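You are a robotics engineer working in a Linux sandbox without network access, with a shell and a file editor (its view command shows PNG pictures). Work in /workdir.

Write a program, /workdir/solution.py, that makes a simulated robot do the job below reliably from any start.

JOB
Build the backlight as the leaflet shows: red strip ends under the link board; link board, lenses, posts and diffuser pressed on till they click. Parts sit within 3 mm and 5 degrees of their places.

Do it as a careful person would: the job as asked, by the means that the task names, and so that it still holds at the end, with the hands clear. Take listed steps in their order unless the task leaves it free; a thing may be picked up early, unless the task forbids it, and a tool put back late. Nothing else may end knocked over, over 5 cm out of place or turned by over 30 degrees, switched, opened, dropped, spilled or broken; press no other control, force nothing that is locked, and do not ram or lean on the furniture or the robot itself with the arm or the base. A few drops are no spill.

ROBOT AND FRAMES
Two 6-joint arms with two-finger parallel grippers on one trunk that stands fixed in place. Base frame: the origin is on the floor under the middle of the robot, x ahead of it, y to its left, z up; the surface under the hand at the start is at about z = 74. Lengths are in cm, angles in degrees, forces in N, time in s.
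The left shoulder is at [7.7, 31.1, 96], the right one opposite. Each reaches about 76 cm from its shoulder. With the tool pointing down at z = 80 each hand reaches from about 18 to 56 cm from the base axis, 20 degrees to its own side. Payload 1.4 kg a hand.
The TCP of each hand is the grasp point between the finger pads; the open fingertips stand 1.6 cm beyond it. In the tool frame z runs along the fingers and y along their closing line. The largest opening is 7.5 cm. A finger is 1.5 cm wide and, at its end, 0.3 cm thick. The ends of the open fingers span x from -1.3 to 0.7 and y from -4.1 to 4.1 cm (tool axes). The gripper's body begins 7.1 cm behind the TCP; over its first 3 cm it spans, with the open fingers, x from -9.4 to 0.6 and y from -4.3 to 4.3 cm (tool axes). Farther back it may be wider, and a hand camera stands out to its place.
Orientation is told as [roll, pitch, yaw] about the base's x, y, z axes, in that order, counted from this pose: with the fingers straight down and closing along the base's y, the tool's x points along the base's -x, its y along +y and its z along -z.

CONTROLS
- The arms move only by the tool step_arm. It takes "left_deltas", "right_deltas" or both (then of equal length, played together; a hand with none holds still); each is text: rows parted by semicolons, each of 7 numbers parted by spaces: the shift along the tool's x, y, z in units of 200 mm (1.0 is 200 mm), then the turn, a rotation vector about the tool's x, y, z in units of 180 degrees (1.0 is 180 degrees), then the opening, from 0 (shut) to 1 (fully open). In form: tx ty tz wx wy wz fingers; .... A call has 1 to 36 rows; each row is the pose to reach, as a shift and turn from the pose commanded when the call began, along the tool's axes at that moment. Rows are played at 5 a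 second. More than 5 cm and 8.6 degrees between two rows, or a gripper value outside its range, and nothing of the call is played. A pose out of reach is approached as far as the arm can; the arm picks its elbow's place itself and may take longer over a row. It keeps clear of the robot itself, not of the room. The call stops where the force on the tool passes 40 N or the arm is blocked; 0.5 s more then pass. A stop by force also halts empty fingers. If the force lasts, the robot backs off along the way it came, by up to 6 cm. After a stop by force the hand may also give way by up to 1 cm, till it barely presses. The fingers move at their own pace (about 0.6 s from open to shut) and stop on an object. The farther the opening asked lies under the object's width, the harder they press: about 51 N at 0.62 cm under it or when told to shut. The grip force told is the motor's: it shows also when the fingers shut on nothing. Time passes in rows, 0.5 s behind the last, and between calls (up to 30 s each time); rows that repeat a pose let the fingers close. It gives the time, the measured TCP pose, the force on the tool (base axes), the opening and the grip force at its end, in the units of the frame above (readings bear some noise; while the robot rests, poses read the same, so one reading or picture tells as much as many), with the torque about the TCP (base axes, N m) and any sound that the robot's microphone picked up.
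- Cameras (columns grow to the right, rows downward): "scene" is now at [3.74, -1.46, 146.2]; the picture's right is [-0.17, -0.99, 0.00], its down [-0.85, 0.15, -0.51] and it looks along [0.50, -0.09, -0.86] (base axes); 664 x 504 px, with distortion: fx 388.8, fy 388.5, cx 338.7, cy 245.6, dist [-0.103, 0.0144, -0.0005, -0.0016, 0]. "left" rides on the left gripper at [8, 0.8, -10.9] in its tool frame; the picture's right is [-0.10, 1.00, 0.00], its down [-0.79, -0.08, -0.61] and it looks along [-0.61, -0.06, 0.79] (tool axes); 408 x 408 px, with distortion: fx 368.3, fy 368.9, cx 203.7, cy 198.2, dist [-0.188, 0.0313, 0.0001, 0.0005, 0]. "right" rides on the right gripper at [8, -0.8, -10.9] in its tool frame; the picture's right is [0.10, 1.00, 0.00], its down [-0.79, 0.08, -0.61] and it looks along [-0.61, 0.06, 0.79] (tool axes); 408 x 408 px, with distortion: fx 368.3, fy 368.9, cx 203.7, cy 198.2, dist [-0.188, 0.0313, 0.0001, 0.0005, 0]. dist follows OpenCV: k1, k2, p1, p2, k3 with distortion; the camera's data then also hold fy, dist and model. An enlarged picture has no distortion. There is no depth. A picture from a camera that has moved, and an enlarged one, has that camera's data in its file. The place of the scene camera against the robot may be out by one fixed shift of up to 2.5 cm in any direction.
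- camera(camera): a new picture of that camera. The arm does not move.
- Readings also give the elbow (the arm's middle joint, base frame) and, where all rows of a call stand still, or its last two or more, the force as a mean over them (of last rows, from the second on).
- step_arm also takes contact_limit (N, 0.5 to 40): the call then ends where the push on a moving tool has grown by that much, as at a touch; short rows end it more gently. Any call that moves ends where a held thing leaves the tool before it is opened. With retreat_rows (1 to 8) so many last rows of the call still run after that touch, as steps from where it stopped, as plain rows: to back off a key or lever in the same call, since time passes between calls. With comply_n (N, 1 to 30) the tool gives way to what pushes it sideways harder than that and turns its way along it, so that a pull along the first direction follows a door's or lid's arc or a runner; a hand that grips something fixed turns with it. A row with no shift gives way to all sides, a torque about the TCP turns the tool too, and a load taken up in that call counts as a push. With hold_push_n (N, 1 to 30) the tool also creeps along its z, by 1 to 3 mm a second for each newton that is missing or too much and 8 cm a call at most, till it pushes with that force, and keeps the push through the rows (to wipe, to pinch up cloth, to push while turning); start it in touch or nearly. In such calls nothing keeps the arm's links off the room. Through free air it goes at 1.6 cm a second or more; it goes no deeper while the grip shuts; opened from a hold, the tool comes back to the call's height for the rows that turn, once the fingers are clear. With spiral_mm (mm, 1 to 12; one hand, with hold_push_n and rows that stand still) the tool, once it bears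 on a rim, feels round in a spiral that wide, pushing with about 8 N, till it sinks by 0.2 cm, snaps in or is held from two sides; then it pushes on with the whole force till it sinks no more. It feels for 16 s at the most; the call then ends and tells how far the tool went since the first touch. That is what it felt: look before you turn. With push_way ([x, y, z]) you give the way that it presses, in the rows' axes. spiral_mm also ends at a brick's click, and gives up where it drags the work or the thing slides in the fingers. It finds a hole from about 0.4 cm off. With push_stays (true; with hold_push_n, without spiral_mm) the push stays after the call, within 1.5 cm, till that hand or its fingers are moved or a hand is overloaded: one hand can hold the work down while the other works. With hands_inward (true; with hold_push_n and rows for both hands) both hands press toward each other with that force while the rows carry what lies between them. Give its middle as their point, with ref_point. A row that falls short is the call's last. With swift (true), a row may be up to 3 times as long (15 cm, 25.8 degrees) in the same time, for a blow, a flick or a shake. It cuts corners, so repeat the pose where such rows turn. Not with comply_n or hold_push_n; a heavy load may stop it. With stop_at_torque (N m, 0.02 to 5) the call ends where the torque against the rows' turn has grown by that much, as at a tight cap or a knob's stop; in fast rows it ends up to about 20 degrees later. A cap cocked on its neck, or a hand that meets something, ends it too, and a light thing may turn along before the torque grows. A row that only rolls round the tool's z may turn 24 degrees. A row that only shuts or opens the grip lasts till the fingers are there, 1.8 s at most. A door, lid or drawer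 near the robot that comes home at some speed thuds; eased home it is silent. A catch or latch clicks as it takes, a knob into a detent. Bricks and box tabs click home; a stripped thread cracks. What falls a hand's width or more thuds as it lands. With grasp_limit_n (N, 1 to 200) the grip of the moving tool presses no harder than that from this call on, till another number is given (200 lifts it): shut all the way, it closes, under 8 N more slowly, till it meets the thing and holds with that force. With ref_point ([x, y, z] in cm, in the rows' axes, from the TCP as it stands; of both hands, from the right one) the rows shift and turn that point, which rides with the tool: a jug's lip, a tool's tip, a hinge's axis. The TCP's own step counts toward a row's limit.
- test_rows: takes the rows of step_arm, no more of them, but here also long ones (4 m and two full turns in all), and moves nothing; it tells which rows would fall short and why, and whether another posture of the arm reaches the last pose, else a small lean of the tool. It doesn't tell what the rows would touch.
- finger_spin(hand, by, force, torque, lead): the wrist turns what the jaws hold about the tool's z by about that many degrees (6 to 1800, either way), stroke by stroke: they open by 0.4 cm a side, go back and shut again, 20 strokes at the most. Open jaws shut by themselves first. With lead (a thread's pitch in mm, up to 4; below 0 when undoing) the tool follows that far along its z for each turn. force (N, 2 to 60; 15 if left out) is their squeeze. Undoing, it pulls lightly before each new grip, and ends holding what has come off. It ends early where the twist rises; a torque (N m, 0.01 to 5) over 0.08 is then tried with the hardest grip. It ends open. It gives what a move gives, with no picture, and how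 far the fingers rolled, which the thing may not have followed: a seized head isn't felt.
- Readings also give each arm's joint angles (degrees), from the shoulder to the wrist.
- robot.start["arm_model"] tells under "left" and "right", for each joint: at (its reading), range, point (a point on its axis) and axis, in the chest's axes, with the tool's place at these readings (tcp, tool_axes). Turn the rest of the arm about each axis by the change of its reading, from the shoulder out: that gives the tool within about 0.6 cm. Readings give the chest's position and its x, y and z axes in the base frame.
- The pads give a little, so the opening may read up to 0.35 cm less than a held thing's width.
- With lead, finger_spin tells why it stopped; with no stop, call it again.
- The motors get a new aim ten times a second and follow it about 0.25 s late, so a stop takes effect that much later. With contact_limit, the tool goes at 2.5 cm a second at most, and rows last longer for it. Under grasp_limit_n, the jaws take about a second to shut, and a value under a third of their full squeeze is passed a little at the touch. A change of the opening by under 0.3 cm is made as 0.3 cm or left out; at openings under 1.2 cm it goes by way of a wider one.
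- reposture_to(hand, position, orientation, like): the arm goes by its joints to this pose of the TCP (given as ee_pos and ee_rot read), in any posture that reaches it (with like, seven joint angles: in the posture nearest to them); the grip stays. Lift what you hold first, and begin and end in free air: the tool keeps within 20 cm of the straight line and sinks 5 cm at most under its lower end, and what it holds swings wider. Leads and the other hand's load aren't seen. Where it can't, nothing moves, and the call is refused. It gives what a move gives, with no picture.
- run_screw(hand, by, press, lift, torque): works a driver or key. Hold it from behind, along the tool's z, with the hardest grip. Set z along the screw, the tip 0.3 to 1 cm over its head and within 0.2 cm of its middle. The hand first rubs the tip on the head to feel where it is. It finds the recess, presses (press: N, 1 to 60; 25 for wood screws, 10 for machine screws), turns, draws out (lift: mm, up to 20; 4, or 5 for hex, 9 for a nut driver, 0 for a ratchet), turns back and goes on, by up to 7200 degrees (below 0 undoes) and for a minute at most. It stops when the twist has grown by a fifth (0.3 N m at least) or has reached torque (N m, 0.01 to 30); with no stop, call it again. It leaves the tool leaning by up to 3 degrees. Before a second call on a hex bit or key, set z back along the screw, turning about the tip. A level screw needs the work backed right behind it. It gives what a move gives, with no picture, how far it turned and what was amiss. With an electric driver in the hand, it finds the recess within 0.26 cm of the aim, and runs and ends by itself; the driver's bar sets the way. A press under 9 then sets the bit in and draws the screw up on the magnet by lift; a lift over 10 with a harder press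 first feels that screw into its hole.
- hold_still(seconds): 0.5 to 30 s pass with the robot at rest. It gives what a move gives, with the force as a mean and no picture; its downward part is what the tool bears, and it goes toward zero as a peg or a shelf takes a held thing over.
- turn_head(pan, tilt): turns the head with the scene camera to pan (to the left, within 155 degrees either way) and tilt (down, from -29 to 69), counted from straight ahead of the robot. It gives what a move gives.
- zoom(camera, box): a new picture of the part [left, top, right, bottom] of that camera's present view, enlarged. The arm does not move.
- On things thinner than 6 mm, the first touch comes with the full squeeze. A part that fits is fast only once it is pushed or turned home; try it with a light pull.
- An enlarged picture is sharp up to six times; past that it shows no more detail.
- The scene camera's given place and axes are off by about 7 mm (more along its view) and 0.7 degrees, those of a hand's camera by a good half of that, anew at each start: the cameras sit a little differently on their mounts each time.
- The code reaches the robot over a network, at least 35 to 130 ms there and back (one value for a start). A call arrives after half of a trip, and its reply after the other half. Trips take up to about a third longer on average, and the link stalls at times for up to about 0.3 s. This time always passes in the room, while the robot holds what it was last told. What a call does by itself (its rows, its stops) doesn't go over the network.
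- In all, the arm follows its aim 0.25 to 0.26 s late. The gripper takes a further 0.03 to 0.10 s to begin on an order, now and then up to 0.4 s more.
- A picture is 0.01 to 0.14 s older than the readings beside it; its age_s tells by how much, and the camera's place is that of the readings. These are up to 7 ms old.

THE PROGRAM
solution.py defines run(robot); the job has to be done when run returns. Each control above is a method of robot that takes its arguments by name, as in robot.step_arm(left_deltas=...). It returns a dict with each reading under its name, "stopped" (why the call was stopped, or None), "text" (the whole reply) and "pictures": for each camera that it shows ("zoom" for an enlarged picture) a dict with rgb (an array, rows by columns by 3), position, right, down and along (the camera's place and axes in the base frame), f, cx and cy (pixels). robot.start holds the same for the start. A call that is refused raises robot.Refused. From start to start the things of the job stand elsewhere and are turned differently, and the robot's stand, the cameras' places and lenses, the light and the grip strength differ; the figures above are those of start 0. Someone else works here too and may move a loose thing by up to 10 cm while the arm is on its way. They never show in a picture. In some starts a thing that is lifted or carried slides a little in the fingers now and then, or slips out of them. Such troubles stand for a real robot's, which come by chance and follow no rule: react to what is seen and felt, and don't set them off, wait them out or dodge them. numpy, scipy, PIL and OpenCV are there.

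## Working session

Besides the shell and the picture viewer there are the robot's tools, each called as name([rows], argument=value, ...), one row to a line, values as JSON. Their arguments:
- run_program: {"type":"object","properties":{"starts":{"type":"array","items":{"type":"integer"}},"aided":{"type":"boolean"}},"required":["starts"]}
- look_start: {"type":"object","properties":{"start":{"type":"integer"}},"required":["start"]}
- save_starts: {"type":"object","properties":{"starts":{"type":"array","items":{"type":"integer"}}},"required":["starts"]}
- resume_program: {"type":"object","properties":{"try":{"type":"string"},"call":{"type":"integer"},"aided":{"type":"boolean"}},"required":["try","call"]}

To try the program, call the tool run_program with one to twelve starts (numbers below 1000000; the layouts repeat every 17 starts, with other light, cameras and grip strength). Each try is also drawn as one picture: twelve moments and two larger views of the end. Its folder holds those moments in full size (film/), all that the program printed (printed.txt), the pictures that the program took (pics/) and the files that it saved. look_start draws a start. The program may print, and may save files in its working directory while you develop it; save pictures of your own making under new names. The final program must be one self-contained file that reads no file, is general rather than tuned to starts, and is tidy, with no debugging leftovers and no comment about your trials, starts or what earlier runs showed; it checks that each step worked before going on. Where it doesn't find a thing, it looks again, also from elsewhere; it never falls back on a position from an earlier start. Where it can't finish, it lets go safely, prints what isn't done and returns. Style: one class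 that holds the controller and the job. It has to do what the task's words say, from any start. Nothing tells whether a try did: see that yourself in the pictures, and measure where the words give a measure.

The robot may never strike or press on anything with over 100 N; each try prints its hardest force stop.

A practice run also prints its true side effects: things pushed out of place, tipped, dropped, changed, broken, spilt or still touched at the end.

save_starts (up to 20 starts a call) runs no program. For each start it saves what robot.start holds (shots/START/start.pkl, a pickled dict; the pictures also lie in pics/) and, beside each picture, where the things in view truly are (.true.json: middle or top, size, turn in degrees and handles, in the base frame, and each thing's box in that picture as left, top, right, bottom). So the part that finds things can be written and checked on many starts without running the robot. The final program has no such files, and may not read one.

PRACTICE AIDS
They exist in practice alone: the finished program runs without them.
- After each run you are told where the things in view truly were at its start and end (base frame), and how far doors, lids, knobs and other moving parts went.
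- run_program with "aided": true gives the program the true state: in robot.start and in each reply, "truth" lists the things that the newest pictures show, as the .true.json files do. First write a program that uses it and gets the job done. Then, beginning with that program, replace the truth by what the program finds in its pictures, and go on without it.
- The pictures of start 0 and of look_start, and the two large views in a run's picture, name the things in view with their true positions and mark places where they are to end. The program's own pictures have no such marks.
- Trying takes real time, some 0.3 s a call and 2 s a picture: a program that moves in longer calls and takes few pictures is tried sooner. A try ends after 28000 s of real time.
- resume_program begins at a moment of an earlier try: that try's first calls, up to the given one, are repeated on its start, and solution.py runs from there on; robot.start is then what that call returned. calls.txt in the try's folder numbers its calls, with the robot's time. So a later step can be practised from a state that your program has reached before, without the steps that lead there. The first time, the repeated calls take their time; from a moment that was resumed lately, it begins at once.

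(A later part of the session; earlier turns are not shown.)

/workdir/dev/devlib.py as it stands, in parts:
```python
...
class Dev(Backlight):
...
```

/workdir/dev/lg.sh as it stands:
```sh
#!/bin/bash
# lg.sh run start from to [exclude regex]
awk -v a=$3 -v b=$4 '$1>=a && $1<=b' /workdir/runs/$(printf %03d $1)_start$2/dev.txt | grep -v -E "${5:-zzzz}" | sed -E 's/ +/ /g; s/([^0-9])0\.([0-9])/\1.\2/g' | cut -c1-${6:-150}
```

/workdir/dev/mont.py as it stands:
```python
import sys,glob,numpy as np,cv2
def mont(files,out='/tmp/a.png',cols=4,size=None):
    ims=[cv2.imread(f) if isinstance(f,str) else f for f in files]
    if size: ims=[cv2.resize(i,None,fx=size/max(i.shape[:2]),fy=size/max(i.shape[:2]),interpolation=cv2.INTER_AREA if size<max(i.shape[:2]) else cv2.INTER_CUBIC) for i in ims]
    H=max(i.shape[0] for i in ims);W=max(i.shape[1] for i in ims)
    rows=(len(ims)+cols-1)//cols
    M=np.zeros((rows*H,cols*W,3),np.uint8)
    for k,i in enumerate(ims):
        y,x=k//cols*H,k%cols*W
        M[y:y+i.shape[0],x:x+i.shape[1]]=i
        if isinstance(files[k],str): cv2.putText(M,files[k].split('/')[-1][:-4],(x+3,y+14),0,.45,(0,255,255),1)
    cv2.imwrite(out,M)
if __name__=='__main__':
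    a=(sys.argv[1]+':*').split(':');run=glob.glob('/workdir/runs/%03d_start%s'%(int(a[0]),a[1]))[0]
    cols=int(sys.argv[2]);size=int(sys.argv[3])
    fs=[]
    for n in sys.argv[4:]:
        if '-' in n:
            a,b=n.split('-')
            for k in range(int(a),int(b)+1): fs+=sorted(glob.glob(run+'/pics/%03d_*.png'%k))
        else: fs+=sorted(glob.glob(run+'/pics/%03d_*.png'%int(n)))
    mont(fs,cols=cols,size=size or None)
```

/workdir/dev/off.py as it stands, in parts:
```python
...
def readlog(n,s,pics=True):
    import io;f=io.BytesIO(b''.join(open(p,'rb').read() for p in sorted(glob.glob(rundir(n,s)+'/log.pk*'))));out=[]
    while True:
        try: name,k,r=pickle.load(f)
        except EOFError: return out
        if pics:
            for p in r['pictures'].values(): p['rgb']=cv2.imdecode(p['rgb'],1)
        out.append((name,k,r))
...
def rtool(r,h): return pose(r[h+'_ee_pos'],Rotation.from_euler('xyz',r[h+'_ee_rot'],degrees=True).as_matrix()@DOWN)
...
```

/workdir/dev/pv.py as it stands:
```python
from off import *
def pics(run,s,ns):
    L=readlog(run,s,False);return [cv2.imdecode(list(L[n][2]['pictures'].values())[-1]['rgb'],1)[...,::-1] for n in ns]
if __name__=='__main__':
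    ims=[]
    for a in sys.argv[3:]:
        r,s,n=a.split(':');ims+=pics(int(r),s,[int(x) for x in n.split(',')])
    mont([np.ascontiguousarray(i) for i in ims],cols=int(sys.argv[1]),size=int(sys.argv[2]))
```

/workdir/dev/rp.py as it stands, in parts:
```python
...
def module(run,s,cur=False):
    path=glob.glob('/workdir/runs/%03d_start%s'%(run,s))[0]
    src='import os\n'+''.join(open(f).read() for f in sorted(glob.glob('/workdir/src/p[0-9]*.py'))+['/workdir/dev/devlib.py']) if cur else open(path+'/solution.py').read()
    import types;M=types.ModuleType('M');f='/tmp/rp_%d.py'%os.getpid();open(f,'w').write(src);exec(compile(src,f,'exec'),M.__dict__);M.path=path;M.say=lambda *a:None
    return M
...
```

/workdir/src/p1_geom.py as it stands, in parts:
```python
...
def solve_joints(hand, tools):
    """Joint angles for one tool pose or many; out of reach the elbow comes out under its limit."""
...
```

```bash
cd /workdir/dev; export PYTHONPATH=$PYTHONPATH:.; cat > w4.py <<'E'
from off import *
run_,s=int(sys.argv[1]),int(sys.argv[2]);a,b=int(sys.argv[3]),int(sys.argv[4]);h=sys.argv[5]
L=readlog(run_,s,pics=False)
for i in range(a,b+1):
    n,k,r=L[i]
    if h+'_ee_pos' not in r: print(i,n);continue
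    rows=len(k.get(h+'_deltas','').split(';')) if n=='step_arm' else 0
    print(i,n,rows,r['time_s'],r[h+'_ee_pos'],'F',r[h+'_ft_force'],'J',np.round(solve_joints(h,rtool(r,h)),1),r.get('stopped') and r['stopped'][:40])
E
python3 w4.py 26 46 97 106 left; python3 w4.py 26 46 329 352 left | grep -v zoom; python3 pv.py 3 500 26:46:101,106,332,334,336,350
```

```text
97 zoom
98 step_arm 3 138.0 [61.88, 15.99, 76.75] F [0.6, -0.3, 0.2] J [ 13.5  75.2  33.2  51.3  79.6 -33.6] None
99 step_arm 4 139.5 [61.84, 15.98, 76.73] F [-2.7, 0.4, -0.2] J [ 13.4  75.   33.6  51.1  79.4 -33.5] None
100 step_arm 7 141.5 [60.4, 16.22, 79.34] F [-9.6, 1.5, -1.1] J [ 13.5  75.5  26.   62.   79.4 -33.5] None
101 zoom
102 step_arm 14 145.7 [47.05, 8.9, 83.77] F [0.3, -0.1, -0.7] J [28.  32.7 97.3 23.1 97.5 20.2] stopped in row 14 (left hand): the arm w
103 step_arm 1 147.2 [46.86, 9.03, 83.59] F [1.0, -1.3, -0.3] J [28.  32.6 97.7 23.  97.5 20.1] None
104 reposture_to 0 148.5 [46.68, 9.14, 83.59] F [-1.1, 1.0, -0.6] J [28.  32.6 97.5 23.9 97.5 20.2] None
105 step_arm 4 149.9 [46.02, 9.02, 82.88] F [1.0, -0.5, 1.1] J [28.7 32.7 98.9 22.9 98.1 20.8] None
106 camera
329 step_arm 6 430.5 [73.72, 38.9, 82.39] F [3.1, 0.8, -1.3] J [-6.2 70.6 43.5 12.6 96.3  4.2] None
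331 step_arm 19 435.0 [39.11, -10.46, 83.17] F [-0.1, -0.9, -0.3] J [ 50.8  34.3 110.1 -16.5  90.2  -0.5] None
332 camera
333 step_arm 5 437.2 [38.76, -10.55, 79.74] F [1.0, -1.0, -0.4] J [ 51.2  39.2 111.6 -23.   90.2  -0.7] None
335 step_arm 6 439.5 [38.31, -10.2, 78.37] F [-0.4, 0.8, 2.1] J [ 50.4  41.4 118.2 -37.2  87.9   0.9] None
337 step_arm 2 440.8 [38.35, -10.07, 78.37] F [-0.3, -1.3, 2.9] J [ 50.   41.3 118.4 -37.4  86.9   1.3] None
339 step_arm 3 442.1 [38.43, -10.0, 78.37] F [-0.8, -1.4, 2.3] J [ 49.8  41.3 118.4 -37.4  86.8   1.1] None
341 step_arm 2 443.4 [38.44, -9.98, 78.35] F [-0.6, -0.9, 3.7] J [ 49.8  41.3 118.3 -37.2  86.8   1. ] None
343 step_arm 2 444.6 [38.44, -9.97, 78.33] F [-1.9, -0.8, 3.8] J [ 49.9  41.4 118.4 -37.5  87.    1.1] None
345 step_arm 2 445.9 [38.44, -9.95, 78.3] F [-1.6, 0.0, 5.1] J [ 49.8  41.4 118.5 -37.6  86.9   1. ] None
347 step_arm 2 447.1 [38.43, -9.95, 78.3] F [-1.5, -0.7, 3.7] J [ 49.8  41.4 118.5 -37.6  86.9   0.9] None
349 step_arm 2 448.3 [38.44, -9.94, 78.29] F [-2.2, 0.7, 2.9] J [ 49.8  41.5 118.6 -38.   86.9   0.9] None
351 step_arm 3 449.6 [38.54, -9.95, 78.34] F [-2.4, 1.6, 5.0] J [ 49.8  41.4 118.4 -37.6  86.9   0.8] None
352 step_arm 7 451.6 [38.51, -10.04, 83.0] F [-0.1, 0.4, -0.9] J [ 49.9  33.3 117.9 -29.2  86.9   0.9] None
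```

View /tmp/a.png

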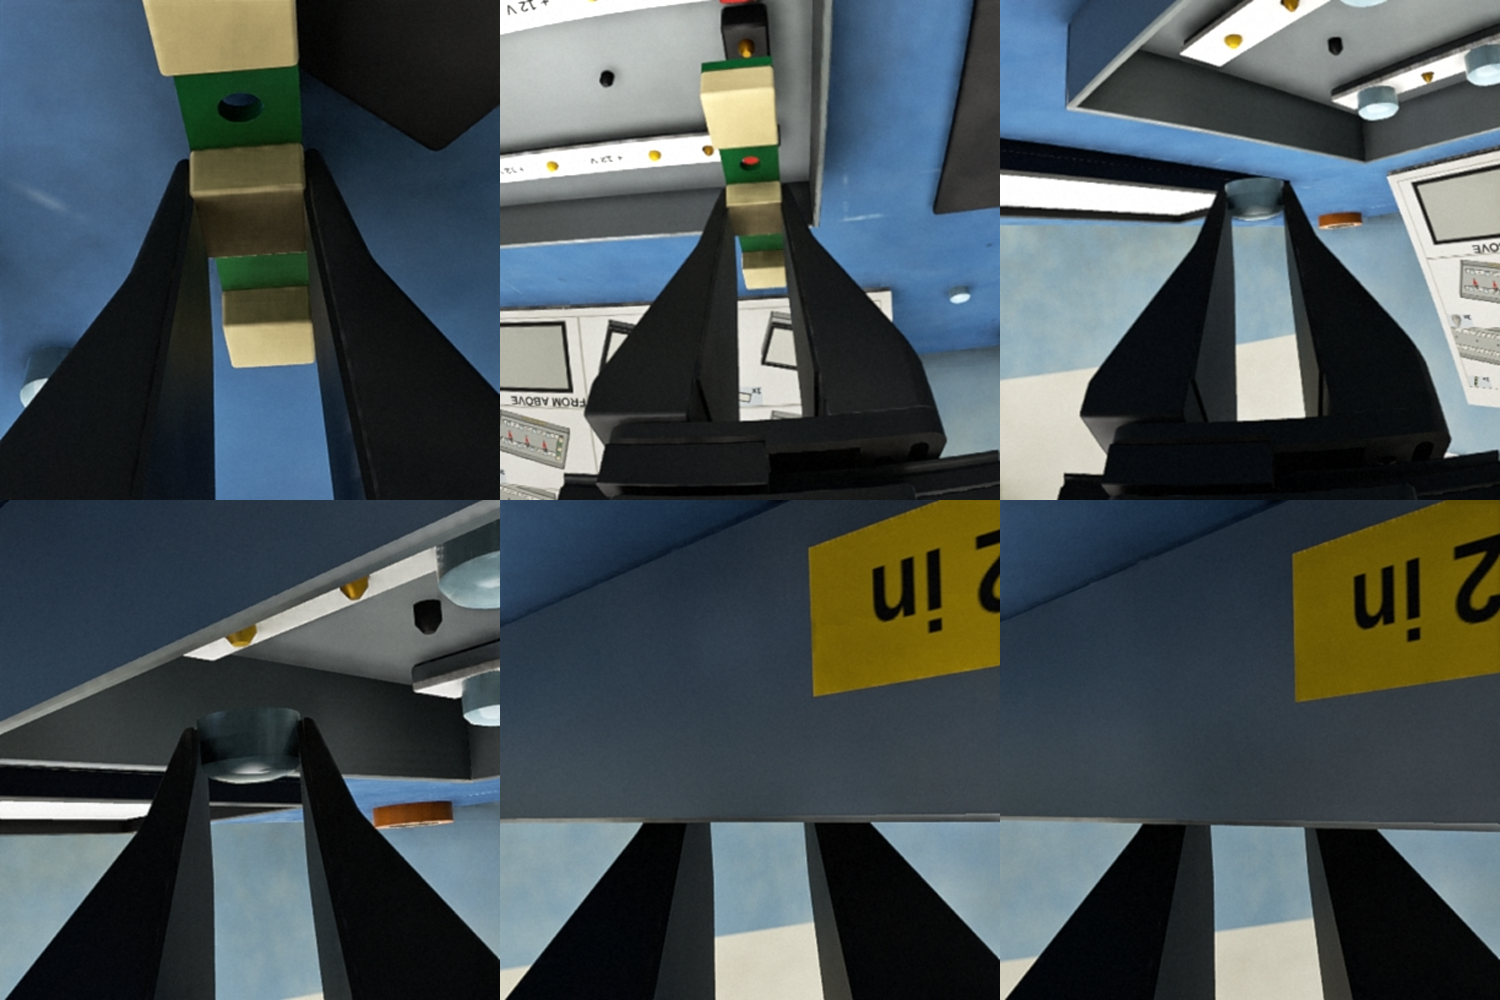

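```bash
cd /workdir/dev; export PYTHONPATH=$PYTHONPATH:.; cat > w5.py <<'E'
from rp import *
run_,s,a,b,h=int(sys.argv[1]),int(sys.argv[2]),int(sys.argv[3]),int(sys.argv[4]),sys.argv[5]
M=module(run_,s)
class D(M.Dev):
    def log(s,*a): pass
    def play(s,arm,path):
        n=s.robot.n+1;t=s.reply['time_s']
        try: M.Dev.play(s,arm,path)
        finally:
            if n>=a and arm.hand==h:
                r=s.reply
                print(n,'rows',len(path),'dt %.1f'%(r['time_s']-t),'aim',np.round(path[-1],1),'got',np.round(arm.joints,1),'read',r[h+'_joint angles'],'elbow',r[h+'_elbow'],'F',r[h+'_ft_force'])
                if len(sys.argv)>6 and n in map(int,sys.argv[6].split(',')): print(np.round(path,1));print(r['text'][:700])
play(M,D,b)
E
python3 w5.py 26 46 90 106 left 100,102
```

```text
90 rows 17 dt 8.7 aim [ 13.5  69.7  31.9  56.4  79.8 -33.6] got [ 13.3  68.7  34.8  55.8  80.  -33.5] read [13.3, 68.6, 0.0, 35.0, 55.7, 80.0, -33.5] elbow [31.91, 23.9, 105.6] F [-3.2, 0.3, -0.6]
94 rows 5 dt 1.7 aim [ 14.   73.2  35.3  51.1  79.4 -33.5] got [ 13.8  72.4  35.3  51.2  79.9 -33.6] read [13.7, 72.5, 0.0, 35.1, 51.3, 79.9, -33.6] elbow [32.38, 23.5, 103.9] F [-1.0, -0.1, 0.0]
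96 rows 3 dt 1.4 aim [ 13.5  74.9  33.4  51.9  79.  -33.1] got [ 13.6  74.5  33.3  51.7  79.5 -33.1] read [13.6, 74.6, 0.0, 32.9, 51.9, 79.5, -33.1] elbow [32.69, 23.62, 102.98] F [-0.3, 0.4, 0.3]
98 rows 3 dt 1.4 aim [ 13.3  75.6  33.4  51.1  79.  -33.8] got [ 13.5  75.2  33.2  51.3  79.6 -33.6] read [13.5, 75.1, 0.0, 33.4, 51.2, 79.6, -33.5] elbow [32.79, 23.6, 102.79] F [0.6, -0.3, 0.2]
99 rows 4 dt 1.5 aim [ 13.3  75.6  33.4  51.1  79.  -33.8] got [ 13.4  75.   33.6  51.1  79.4 -33.5] read [13.4, 74.9, 0.0, 33.9, 51.0, 79.4, -33.5] elbow [32.71, 23.6, 102.91] F [-2.7, 0.4, -0.2]
100 rows 7 dt 2.0 aim [ 13.4  77.7  18.8  64.   79.4 -33.5] got [ 13.5  75.5  26.   62.   79.4 -33.5] read [13.5, 75.6, 0.0, 25.8, 62.1, 79.4, -33.5] elbow [32.8, 23.61, 102.6] F [-9.6, 1.5, -1.1]
[[ 13.3  75.3  32.5  52.2  79.1 -33.7]
 [ 13.4  74.8  30.5  54.5  79.2 -33.6]
 [ 13.4  75.2  27.   57.7  79.4 -33.5]
 [ 13.4  76.4  23.   60.8  79.4 -33.5]
 [ 13.4  77.3  20.2  62.9  79.4 -33.5]
 [ 13.4  77.7  18.8  64.   79.4 -33.5]
 [ 13.4  77.7  18.8  64.   79.4 -33.5]]
time_s: 141.5
left_ee_pos: [60.4, 16.22, 79.34]
left_ee_rot: [0.6, -19.5, -48.7]
left_ft_force: [-9.6, 1.5, -1.1]
left_moment: [-0.04, -0.04, 0.01]
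left_width: 1.51
left_gripper_force: 54.8
left_joint angles: [13.5, 75.6, 0.0, 25.8, 62.1, 79.4, -33.5]
left_elbow: [32.8, 23.61, 102.6]
right_ee_pos: [18.71, -54.93, 100.31]
right_ee_rot: [1.3, -0.3, -58.9]
right_ft_force: [0.4, 0.3, 0.9]
right_moment: [0.02, -0.01, 0.02]
right_width: 4.46
right_gripper_force: 0.0
right_joint angles: [-63.1, 11.3, 0.0, 86.8, 81.6, 88.6, -4.2]
right_elbow: [9.19, -36.4, 121.89]
left joints allow a turn about the tool's z of: [80.0, 0.0]
chest position: [-0.0, 0.01, 96.0]
chest axes: [[1.0, 0.0, 0.0], [0.0, 1.0, 0
102 rows 14 dt 4.2 aim [28.7 31.9 99.3 22.4 98.3 20.9] got [28.  32.7 97.3 23.1 97.5 20.2] read [28.0, 32.6, 0.0, 97.3, 23.0, 97.5, 20.2] elbow [20.3, 22.41, 118.2] F [0.3, -0.1, -0.7]
[[ 13.5  77.5  18.2  67.   79.4 -33.5]
 [ 13.9  77.1  17.3  71.3  79.9 -32.1]
 [ 15.2  73.8  23.   67.2  81.4 -27.5]
 [ 16.   68.9  31.4  61.8  82.4 -24.6]
 [ 17.2  64.7  39.8  56.9  83.9 -20.2]
 [ 18.6  60.4  48.3  51.9  85.7 -15.1]
 [ 20.1  56.   56.7  46.9  87.5  -9.6]
 [ 21.7  51.7  65.1  41.9  89.4  -3.9]
 [ 23.3  47.2  73.6  36.9  91.4   2. ]
 [ 24.9  42.8  82.   32.   93.4   7.9]
 [ 26.6  38.2  90.4  27.1  95.5  14. ]
 [ 27.9  34.3  96.4  23.9  97.2  18.5]
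 [ 28.7  31.9  99.3  22.4  98.3  20.9]
 [ 28.7  31.9  99.3  22.4  98.3  20.9]]
time_s: 145.7
left_ee_pos: [47.05, 8.9, 83.77]
left_ee_rot: [-3.1, -27.8, -5.3]
left_ft_force: [0.3, -0.1, -0.7]
left_moment: [0.02, -0.01, 0.01]
left_width: 1.51
left_gripper_force: 55.3
left_joint angles: [28.0, 32.6, 0.0, 97.3, 23.0, 97.5, 20.2]
left_elbow: [20.3, 22.41, 118.2]
right_ee_pos: [18.72, -54.95, 100.31]
right_ee_rot: [1.3, -0.4, -58.9]
right_ft_force: [0.1, -0.8, 0.8]
right_moment: [-0.01, 0.0, -0.01]
right_width: 4.46
right_gripper_force: 0.0
right_joint angles: [-63.1, 11.3, 0.0, 86.8, 81.6, 88.6, -4.3]
right_elbow: [9.19, -36.4, 121.89]
left joints allow a turn about the tool's z of: [140.0, -100.0]
chest position: [-0.0, 0.01, 96.0]
chest axes: [[1.0, 0.0, 0.0], [0.0, 1.0,
105 rows 4 dt 1.4 aim [28.9 33.5 99.4 22.5 98.4 21. ] got [28.7 32.7 98.9 22.9 98.1 20.8] read [28.7, 32.8, 0.0, 98.9, 22.9, 98.1, 20.7] elbow [20.31, 22.22, 118.18] F [1.0, -0.5, 1.1]
107 rows 5 dt 0.0 aim [ 28.9  36.4 101.7  16.9  97.3  21. ] got [28.7 32.7 98.9 22.9 98.1 20.8] read [28.7, 32.8, 0.0, 98.9, 22.9, 98.1, 20.7] elbow [20.31, 22.22, 118.18] F [1.0, -0.5, 1.1]
```

```bash
cd /workdir/dev; bash lg.sh 26 42 244 317 'obs|hold \(|guess|blot|seat \(' 110 | awk 'NR<62'; echo; bash lg.sh 26 40 530 570 'obs|hold \(|guess|blot|seat \(' 110
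```

```text
244 356 ==== SEAT 6 lens
244 356 pick lens right [49.91 18.33 74.59] 4.55 10.30 1.80 [-.36 -.51 1.80] 43.40 False
252 396 at grasp [.09 -.03 .08 .14 .11 -.02]
253 396 target err [.10 .05 .03] tilt 2/0
254 398 width 1.65 [-.04 -.04 -.03 -.38 .03 -.10]
256 399 true err [.02 -.01 .13] tilt 1/0
256 399 holding 5.92 None
258 403 true err [-.02 -.07 .11] tilt 1/1
260 405 true err [-.09 -.10 .05] tilt 1/0
262 406 true err [-.10 -.10 .06] tilt 0/1
262 406 miss .27 [.12 -.04 .00 .15 -.24 .00]
264 408 true err [-.16 -.06 .12] tilt 1/1
264 408 miss .46 [-.09 .04 .00 .35 .09 .00]
265 410 down [.32 -.01 .31 -.26 -.70 -.05]
266 410 true err [-.20 -.09 .00] tilt 1/1
266 410 seen down [.34 -.02 .37 -.13 -.75 -.02]
267 412 down [.33 .00 .35 .14 -.58 -.11]
268 412 true err [-.18 -.08 .03] tilt 1/1
268 412 seen down [.34 -.01 .36 .14 -.70 -.09]
269 414 down [.35 .02 .37 .43 -.42 -.45]
270 414 true err [-.17 -.06 .07] tilt 1/1
270 414 seen down [.33 -.00 .37 .36 -.42 -.41]
271 415 down [.27 .02 .36 .35 -.10 -.35]
272 415 true err [-.14 -.07 .04] tilt 1/1
272 415 seen down [.28 .01 .37 .38 -.26 -.31]
273 417 down [.27 .05 .39 .58 -.09 -.40]
274 417 true err [-.13 -.04 .08] tilt 1/1
274 417 seen down [.26 .02 .38 .55 -.10 -.36]
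274 417 NOTE the lens came down beside its place
276 421 holding 5.91 None
278 423 true err [-.14 -.18 .12] tilt 2/1
280 425 true err [-.15 -.11 .16] tilt 1/3
282 427 true err [-.07 -.24 .11] tilt 1/1
282 427 miss .45 [-.14 -.07 .00 .15 .13 -.00]
284 429 true err [-.14 -.21 .06] tilt 1/2
284 429 miss .09 [.17 .06 .00 .65 -.05 -.00]
287 432 true err [-.09 -.25 .10] tilt 1/1
287 432 miss .66 [-.07 -.10 .00 .15 .15 -.00]
288 434 down [.07 .10 .36 .01 -.44 -.02]
289 434 true err [-.15 -.20 .06] tilt 1/1
289 434 seen down [.06 .10 .38 -.14 -.38 -.07]
290 436 down [.06 .09 .38 -.19 -.41 .07]
291 436 true err [-.16 -.19 .07] tilt 1/1
291 436 seen down [.05 .08 .39 -.18 -.38 -.04]
292 438 down [.05 .08 .39 -.18 -.38 -.04]
293 438 true err [-.16 -.21 .08] tilt 1/1
293 438 seen down [.05 .07 .39 -.18 -.40 -.13]
294 439 down [.07 .04 .38 -.30 -.42 -.11]
295 439 true err [-.13 -.23 .07] tilt 1/1
295 439 seen down [.07 .05 .39 -.24 -.51 -.14]
296 440 down [.06 .04 .40 -.24 -.51 -.14]
297 440 true err [-.15 -.24 .08] tilt 1/1
297 440 seen down [.06 .04 .40 -.28 -.55 -.20]
297 440 NOTE the lens came down beside its place
299 444 holding 6.30 None
301 448 true err [-.16 .09 .09] tilt 0/2
303 450 true err [-.25 .10 .13] tilt 1/2
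305 452 true err [-.10 .01 .08] tilt 1/2
305 452 miss .50 [-.01 .02 .00 .12 -.02 -.00]
306 454 down [.31 .11 .37 .09 -.72 .13]
307 454 true err [-.19 -.07 .05] tilt 1/2

532 728 true err [.04 .13 .09] tilt 0/3
533 728 miss .54 [.27 .16 .00 .80 -.55 -.37]
535 729 true err [.09 .09 .07] tilt 1/3
536 729 miss .52 [.20 .18 .00 .55 -.13 -.27]
538 730 true err [.07 .11 .12] tilt 1/4
539 730 miss .57 [.14 .19 .00 .33 -.04 .05]
541 732 true err [.08 .12 .12] tilt 1/4
542 732 miss .57 [.13 .18 .00 .29 -.06 -.01]
544 733 true err [.08 .13 .11] tilt 1/4
545 733 miss .56 [.12 .15 .00 .19 -.00 -.04]
547 735 true err [.13 .09 .19] tilt 1/4
548 735 miss .54 [.07 .18 .00 .08 .02 .16]
550 736 true err [.14 .15 .11] tilt 1/4
551 736 miss .46 [.13 .09 .00 -.01 -.12 -.09]
552 738 down [-.03 -.04 .69 .06 -.04 .27]
553 738 true err [.08 .18 .15] tilt 1/2
554 738 seen down [-.03 -.04 .75 -1.09 .27 .38]
555 740 down [-.02 -.10 .70 -1.33 .26 .26]
556 740 true err [.08 .12 .20] tilt 1/2
557 740 seen down [-.02 -.10 .70 -.96 .25 .26]
558 741 down [-.02 -.10 .69 -.96 .25 .26]
559 741 true err [.08 .13 .22] tilt 2/2
560 741 seen down [-.02 -.10 .72 -1.73 .37 .24]
561 743 down [-.02 -.09 .72 -1.73 .37 .25]
562 743 true err [.09 .13 .22] tilt 1/2
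563 743 seen down [-.02 -.09 .72 -1.10 .22 .29]
564 744 down [.01 -.08 .72 -1.01 .13 .02]
565 744 true err [.01 .14 .11] tilt 1/2
566 744 seen down [.01 -.07 .71 -.86 .08 .04]
566 744 NOTE the diffuser came down beside its place
568 748 holding 9.90 (4.52 5.74 0 [42.00 -38.00 74.00])
570 753 true err [.09 -.20 .23] tilt 3/5
```

```bash
cd /workdir/dev; cat > w6.py <<'E'
import glob,re,sys
rows=[]
for f in sorted(sum([glob.glob('/workdir/runs/%s_start*/dev.txt'%r) for r in sys.argv[1:]],[])):
    cur=None
    for l in open(f):
        w=l.split()
        if len(w)<3 or not w[0].isdigit(): continue
        if w[2]=='pick': cur=dict(f=f.split('/')[3],kind=w[3],lean=float(w[-2]),n=int(w[0]),notes=[],miss=0,down=0,put=False);rows.append(cur)
        elif cur is None: continue
        elif w[2]=='miss': cur['miss']+=1
        elif w[2]=='down': cur['down']+=1
        elif w[2]=='put': cur['put']=True
        elif w[2]=='NOTE' and cur['miss'] and 'built' not in l: cur['notes'].append(' '.join(w[3:])[:30])
R=[r for r in rows if r['miss']]
import numpy as np
for kind in('lens','post','strip','board','diffuser'):
  for a,b in((0,10),(10,20),(20,28),(28,34),(34,40),(40,60)):
    S=[r for r in R if r['kind']==kind and a<=r['lean']<b]
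    if S: print(kind,a,b,len(S),'miss %.1f down %.1f'%(np.mean([r['miss'] for r in S]),np.mean([r['down'] for r in S])),'bad',[(r['f'][1:3]+':'+r['f'][9:],r['n'],r['notes'][0][4:]) for r in S if r['notes']])
E
python3 w6.py 016 018 026
```

```text
lens 0 10 74 miss 1.9 down 1.1 bad [('18:32', 169, 'lens did not click')]
lens 10 20 72 miss 2.2 down 1.2 bad [('18:19', 455, 'ens can be reached'), ('18:23', 151, 'right arm stopped: a pose '), ('18:50', 248, 'left arm stopped: a pose i')]
lens 20 28 32 miss 2.1 down 1.2 bad []
lens 28 34 25 miss 2.9 down 1.9 bad [('18:29', 240, 'lens came down beside its '), ('26:47', 265, 'lens came down beside its ')]
lens 34 40 27 miss 2.6 down 1.3 bad []
lens 40 60 13 miss 3.4 down 2.5 bad [('16:27', 339, 'lens came down beside its '), ('18:24', 323, "lens can't be lined up"), ('26:42', 244, 'lens came down beside its '), ('26:46', 318, "lens can't be lined up")]
post 0 10 80 miss 2.1 down 1.7 bad [('18:50', 572, 'right arm stopped: a pose '), ('26:43', 615, 'post came down beside its ')]
post 10 20 9 miss 2.0 down 1.7 bad [('26:43', 489, 'right arm stopped: stopped')]
strip 0 10 34 miss 2.1 down 1.7 bad []
strip 10 20 20 miss 2.5 down 1.9 bad []
strip 20 28 7 miss 2.1 down 1.6 bad []
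strip 34 40 2 miss 1.0 down 1.5 bad [('16:17', 51, 'board does not lie as it d')]
board 0 10 16 miss 2.8 down 2.0 bad [('16:33', 135, 'board came down beside its'), ('18:23', 103, 'board came down beside its')]
board 10 20 8 miss 2.0 down 1.1 bad []
board 20 28 6 miss 1.7 down 1.8 bad [('18:29', 91, 'left arm stopped: stopped ')]
board 34 40 4 miss 1.8 down 2.5 bad [('18:25', 160, 'left arm stopped: stopped '), ('18:34', 98, 'board came down beside its'), ('26:36', 118, 'left arm stopped: stopped '), ('26:38', 97, 'left arm stopped: stopped ')]
board 40 60 1 miss 4.0 down 2.0 bad [('18:21', 95, 'right arm stopped: a pose ')]
diffuser 0 10 27 miss 4.4 down 1.3 bad [('16:33', 603, "diffuser can't be lined up"), ('26:40', 514, 'diffuser came down beside ')]
diffuser 10 20 3 miss 4.7 down 1.0 bad []
```

```bash
cd /workdir/dev; bash lg.sh 26 45 30 84 'hold \(|guess|blot|seat \(|miss|true err|down' 140; bash lg.sh 26 42 131 140 'guess|blot' 140;  bash lg.sh 26 35 135 148 'guess|blot' 140; bash lg.sh 26 35 276 288 'guess|blot' 140; export PYTHONPATH=$PYTHONPATH:.; python3 pv.py 4 400 26:45:55,56,68,69 26:42:134,135 26:35:139,284
```

```text
36 66 at grasp [.01 -.02 .03 .01 -.07 -.10]
36 66 target err [.12 .11 .04] tilt 0/0
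37 68 width 1.71 [.02 -.01 -.03 .10 -.01 .08]
39 70 holding 2.45 None
48 81 pushed [-.08 -.03 .01 -.05 -.00 .04]
52 86 check True .05 [.02 .01 .04 -.31 .02 -.02]
52 86 ==== SEAT 1 strip
52 86 pick strip right [21.25 9.07 75.10] 9.61 19.30 1.28 [-10.76 -.18 1.94] 14.04 False
56 95 obs False strip 21 [21.25 9.07 75.10] .39 134 s1
56 95 obs False strip 21 [21.25 9.07 75.10] .39 134 s0
56 95 peak strip .16
56 95 peak strip .16
56 95 peak strip .16
56 95 peak strip .16
56 95 peak strip .10
56 95 peak strip .07
56 95 NOTE the strip does not lie as it did
65 107 obs False post 122 [20.44 10.73 74.94] .71 72 s2
65 107 peak strip .45
65 107 peak strip .45
65 107 peak strip .40
65 107 peak strip .39
65 107 SURVEY moved False {}
65 107 pick strip right [21.27 9.06 75.06] 15.60 25.28 1.28 [-10.76 -.18 1.94] 13.50 False
69 120 obs False strip 134 [21.27 9.06 75.06] .31 132 s1
69 120 obs False strip 134 [21.27 9.06 75.06] .32 132 s1
69 120 peak strip .12
69 120 peak strip .12
69 120 peak strip .12
69 120 peak strip .11
69 120 peak strip .10
69 120 peak strip .06
69 120 NOTE the strip does not lie as it did
78 130 obs False lens 81 [33.52 15.22 74.00] .80 49 s0
78 130 peak strip .45
78 130 peak strip .45
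78 130 peak strip .40
78 130 peak strip .39
78 130 SURVEY moved False {}
78 130 pick strip left [21.27 9.06 75.05] 7.95 22.97 1.80 [7.61 .00 1.27] 1.56 False
82 141 obs False rack 15 [25.54 20.98 73.99] .60 50 s1
84 143 obs False rack 15 [25.58 20.98 73.99] .54 46 s1
131 195 inspect ((s .99 226 1) (s .99 230 2))
131 195 ==== SEAT 2 board
131 195 pick board left [51.98 6.76 74.61] 3.15 8.11 1.60 [.00 .50 1.83] 36.14 False
135 205 obs False board 23 [51.99 6.78 74.61] .00 146 s0
135 205 obs False board 23 [51.99 6.78 74.61] .07 141 s7
135 205 peak board .74
135 205 NOTE the board does not lie as it did
137 210 pick board right [46.33 3.02 74.59] 4.12 4.95 1.72 [-.13 .00 2.10] 12.35 False
135 197 ==== SEAT 3 lens
135 197 pick lens left [32.67 12.12 74.00] .27 .82 1.80 [-.05 .03 1.83] 5.75 False
140 208 obs False lens 81 [32.68 12.11 74.00] .02 49 s0
140 208 obs False lens 81 [32.68 12.11 74.00] .04 49 s1
140 208 NOTE the lens does not lie as it did
276 363 ==== SEAT 7 lens
276 363 pick lens left [23.21 13.79 74.00] .57 1.37 1.80 [-.01 .06 1.83] 5.96 False
286 375 at grasp [-.92 .27 -.88 -.06 1.84 .12]
286 375 NOTE something keeps the fingers from the lensTraceback (most recent call last):
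  File "/workdir/dev/pv.py", line 7, in <module>
    r,s,n=a.split(':');ims+=pics(int(r),s,[int(x) for x in n.split(',')])
                            ~~~~^^^^^^^^^^^^^^^^^^^^^^^^^^^^^^^^^^^^^^^^^
  File "/workdir/dev/pv.py", line 3, in pics
    L=readlog(run,s,False);return [cv2.imdecode(list(L[n][2]['pictures'].values())[-1]['rgb'],1)[...,::-1] for n in ns]
                                                ~~~~~~~~~~~~~~~~~~~~~~~~~~~~~~~~~~^^^^
IndexError: list index out of range
```

View /tmp/a.png

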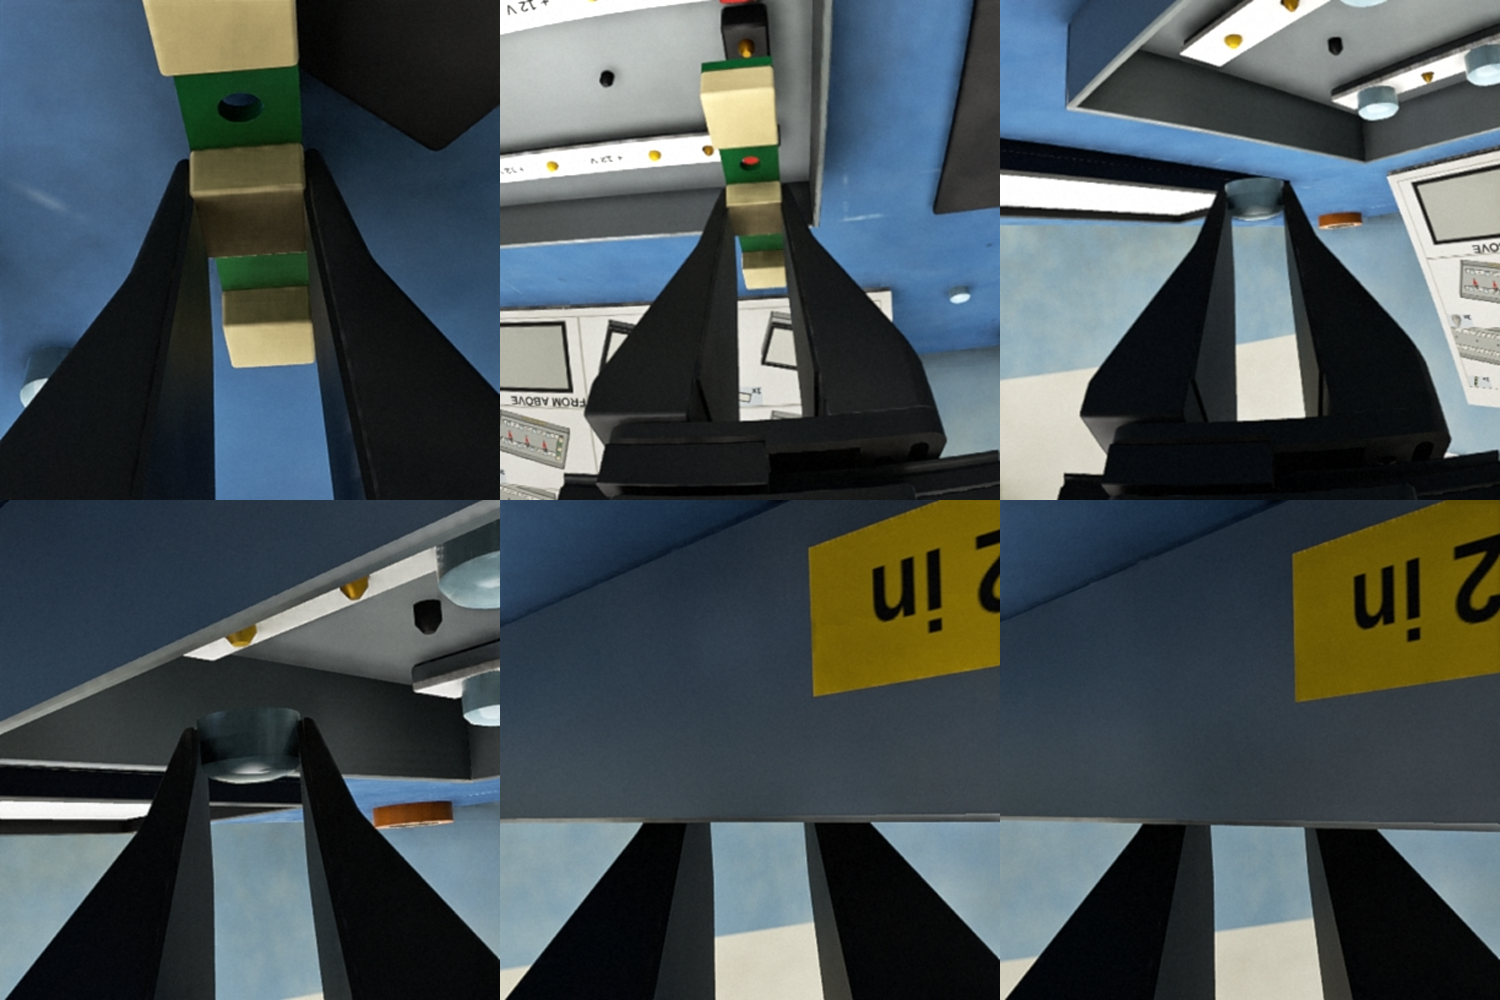

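```bash
cd /workdir/dev; export PYTHONPATH=$PYTHONPATH:.; python3 w4.py 26 35 277 287 left; python3 w4.py 26 45 53 56 right; python3 pv.py 4 380 26:45:56,69 26:35:278,280,282,288 && echo ok
```

```text
277 step_arm 14 366.5 [22.79, 13.95, 80.32] F [-0.4, -0.3, 0.8] J [ 47.5  11.1 135.9  29.9  86.4 -35.7] None
278 camera
279 step_arm 6 368.6 [23.05, 13.88, 77.07] F [-0.1, 0.1, 1.5] J [ 47.7  17.4 138.   22.5  85.1 -46.6] None
280 zoom
281 step_arm 5 370.3 [23.89, 13.54, 76.7] F [0.1, -0.8, 2.1] J [ 46.9  18.1 138.1  20.7  84.2 -53.2] None
282 zoom
283 step_arm 4 371.8 [23.71, 13.49, 76.69] F [2.6, 1.6, 15.0] J [ 48.   17.3 139.3  19.2  85.4 -51.8] None
284 step_arm 2 372.8 [23.7, 13.48, 76.69] F [1.6, 0.4, 14.1] J [ 48.   17.3 139.3  19.2  85.4 -51.9] None
285 step_arm 2 373.8 [23.7, 13.48, 76.69] F [1.5, 0.6, 15.3] J [ 48.   17.3 139.3  19.2  85.4 -51.9] None
286 step_arm 2 374.7 [23.7, 13.48, 76.69] F [2.0, 0.5, 15.0] J [ 48.1  17.4 139.3  19.3  85.4 -51.9] None
287 step_arm 4 376.3 [23.97, 13.41, 76.69] F [1.6, 0.3, 14.1] J [ 48.1  17.3 139.4  18.5  86.1 -51.9] None
53 step_arm 20 92.2 [19.35, -1.2, 80.96] F [-0.1, 0.1, 0.2] J [ 49.8  27.5 116.4  38.3  73.8  62.9] None
54 camera
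55 hold_still 0 94.8 [19.32, -1.21, 80.95] F [0.0, -1.0, -0.1] J [ 49.8  27.5 116.4  38.4  73.9  62.9] None
56 cameraTraceback (most recent call last):
  File "/workdir/dev/pv.py", line 7, in <module>
    r,s,n=a.split(':');ims+=pics(int(r),s,[int(x) for x in n.split(',')])
                            ~~~~^^^^^^^^^^^^^^^^^^^^^^^^^^^^^^^^^^^^^^^^^
  File "/workdir/dev/pv.py", line 3, in pics
    L=readlog(run,s,False);return [cv2.imdecode(list(L[n][2]['pictures'].values())[-1]['rgb'],1)[...,::-1] for n in ns]
                                                ~~~~~~~~~~~~~~~~~~~~~~~~~~~~~~~~~~^^^^
IndexError: list index out of range
```

```bash
cd /workdir/dev; export PYTHONPATH=$PYTHONPATH:.; python3 pv.py 3 420 26:45:56,69 26:35:278,280,282 && echo ok; python3 w4.py 26 35 287 296 left; bash lg.sh 26 35 286 300 'guess|blot' 140;
```

```text
ok
287 step_arm 4 376.3 [23.97, 13.41, 76.69] F [1.6, 0.3, 14.1] J [ 48.1  17.3 139.4  18.5  86.1 -51.9] None
288 step_arm 7 378.2 [23.94, 13.73, 80.49] F [1.0, -0.8, -0.2] J [ 47.9   9.6 137.1  28.8  86.3 -52.1] None
289 step_arm 1 379.8 [23.93, 13.71, 80.49] F [0.0, 0.6, -1.2] J [ 47.9   9.6 137.   28.8  86.3 -52.2] None
290 step_arm 10 382.7 [22.74, 13.75, 80.34] F [-0.5, 0.0, 0.2] J [ 47.   27.4 117.9  48.   91.  -11.7] None
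291 camera
292 step_arm 5 384.5 [22.44, 13.82, 77.33] F [0.7, 1.0, 0.6] J [ 47.3  31.9 119.8  41.7  91.  -11.1] None
293 zoom
294 step_arm 3 385.8 [22.69, 13.66, 76.42] F [-0.4, 0.6, 0.1] J [ 47.   33.7 119.5  40.   91.1  -9.9] None
295 zoom
296 step_arm 3 387.1 [22.66, 13.69, 75.99] F [0.2, -1.6, 1.7] J [ 47.1  34.2 120.   38.8  91.2  -9.9] None
286 375 at grasp [-.92 .27 -.88 -.06 1.84 .12]
286 375 NOTE something keeps the fingers from the lens
289 380 pick lens left [23.21 13.80 73.97] .61 2.96 1.80 [.14 -.12 1.84] 11.57 False
291 383 obs True lens 113 [23.18 13.81 73.98] .75 44 s13
296 387 at grasp [.10 -.03 .03 -.14 -.06 .02]
297 387 target err [-.06 .03 .06] tilt 1/0
298 389 width 1.63 [-.06 .07 -.05 -.40 -.16 .99]
300 390 hold ((.92 32 0) (.92 32 0)) [-.09 -.01 -.03 -.68 .03 -.07]
300 390 true err [-.12 .12 .06] tilt 0/0
300 390 holding 2.32 None
```

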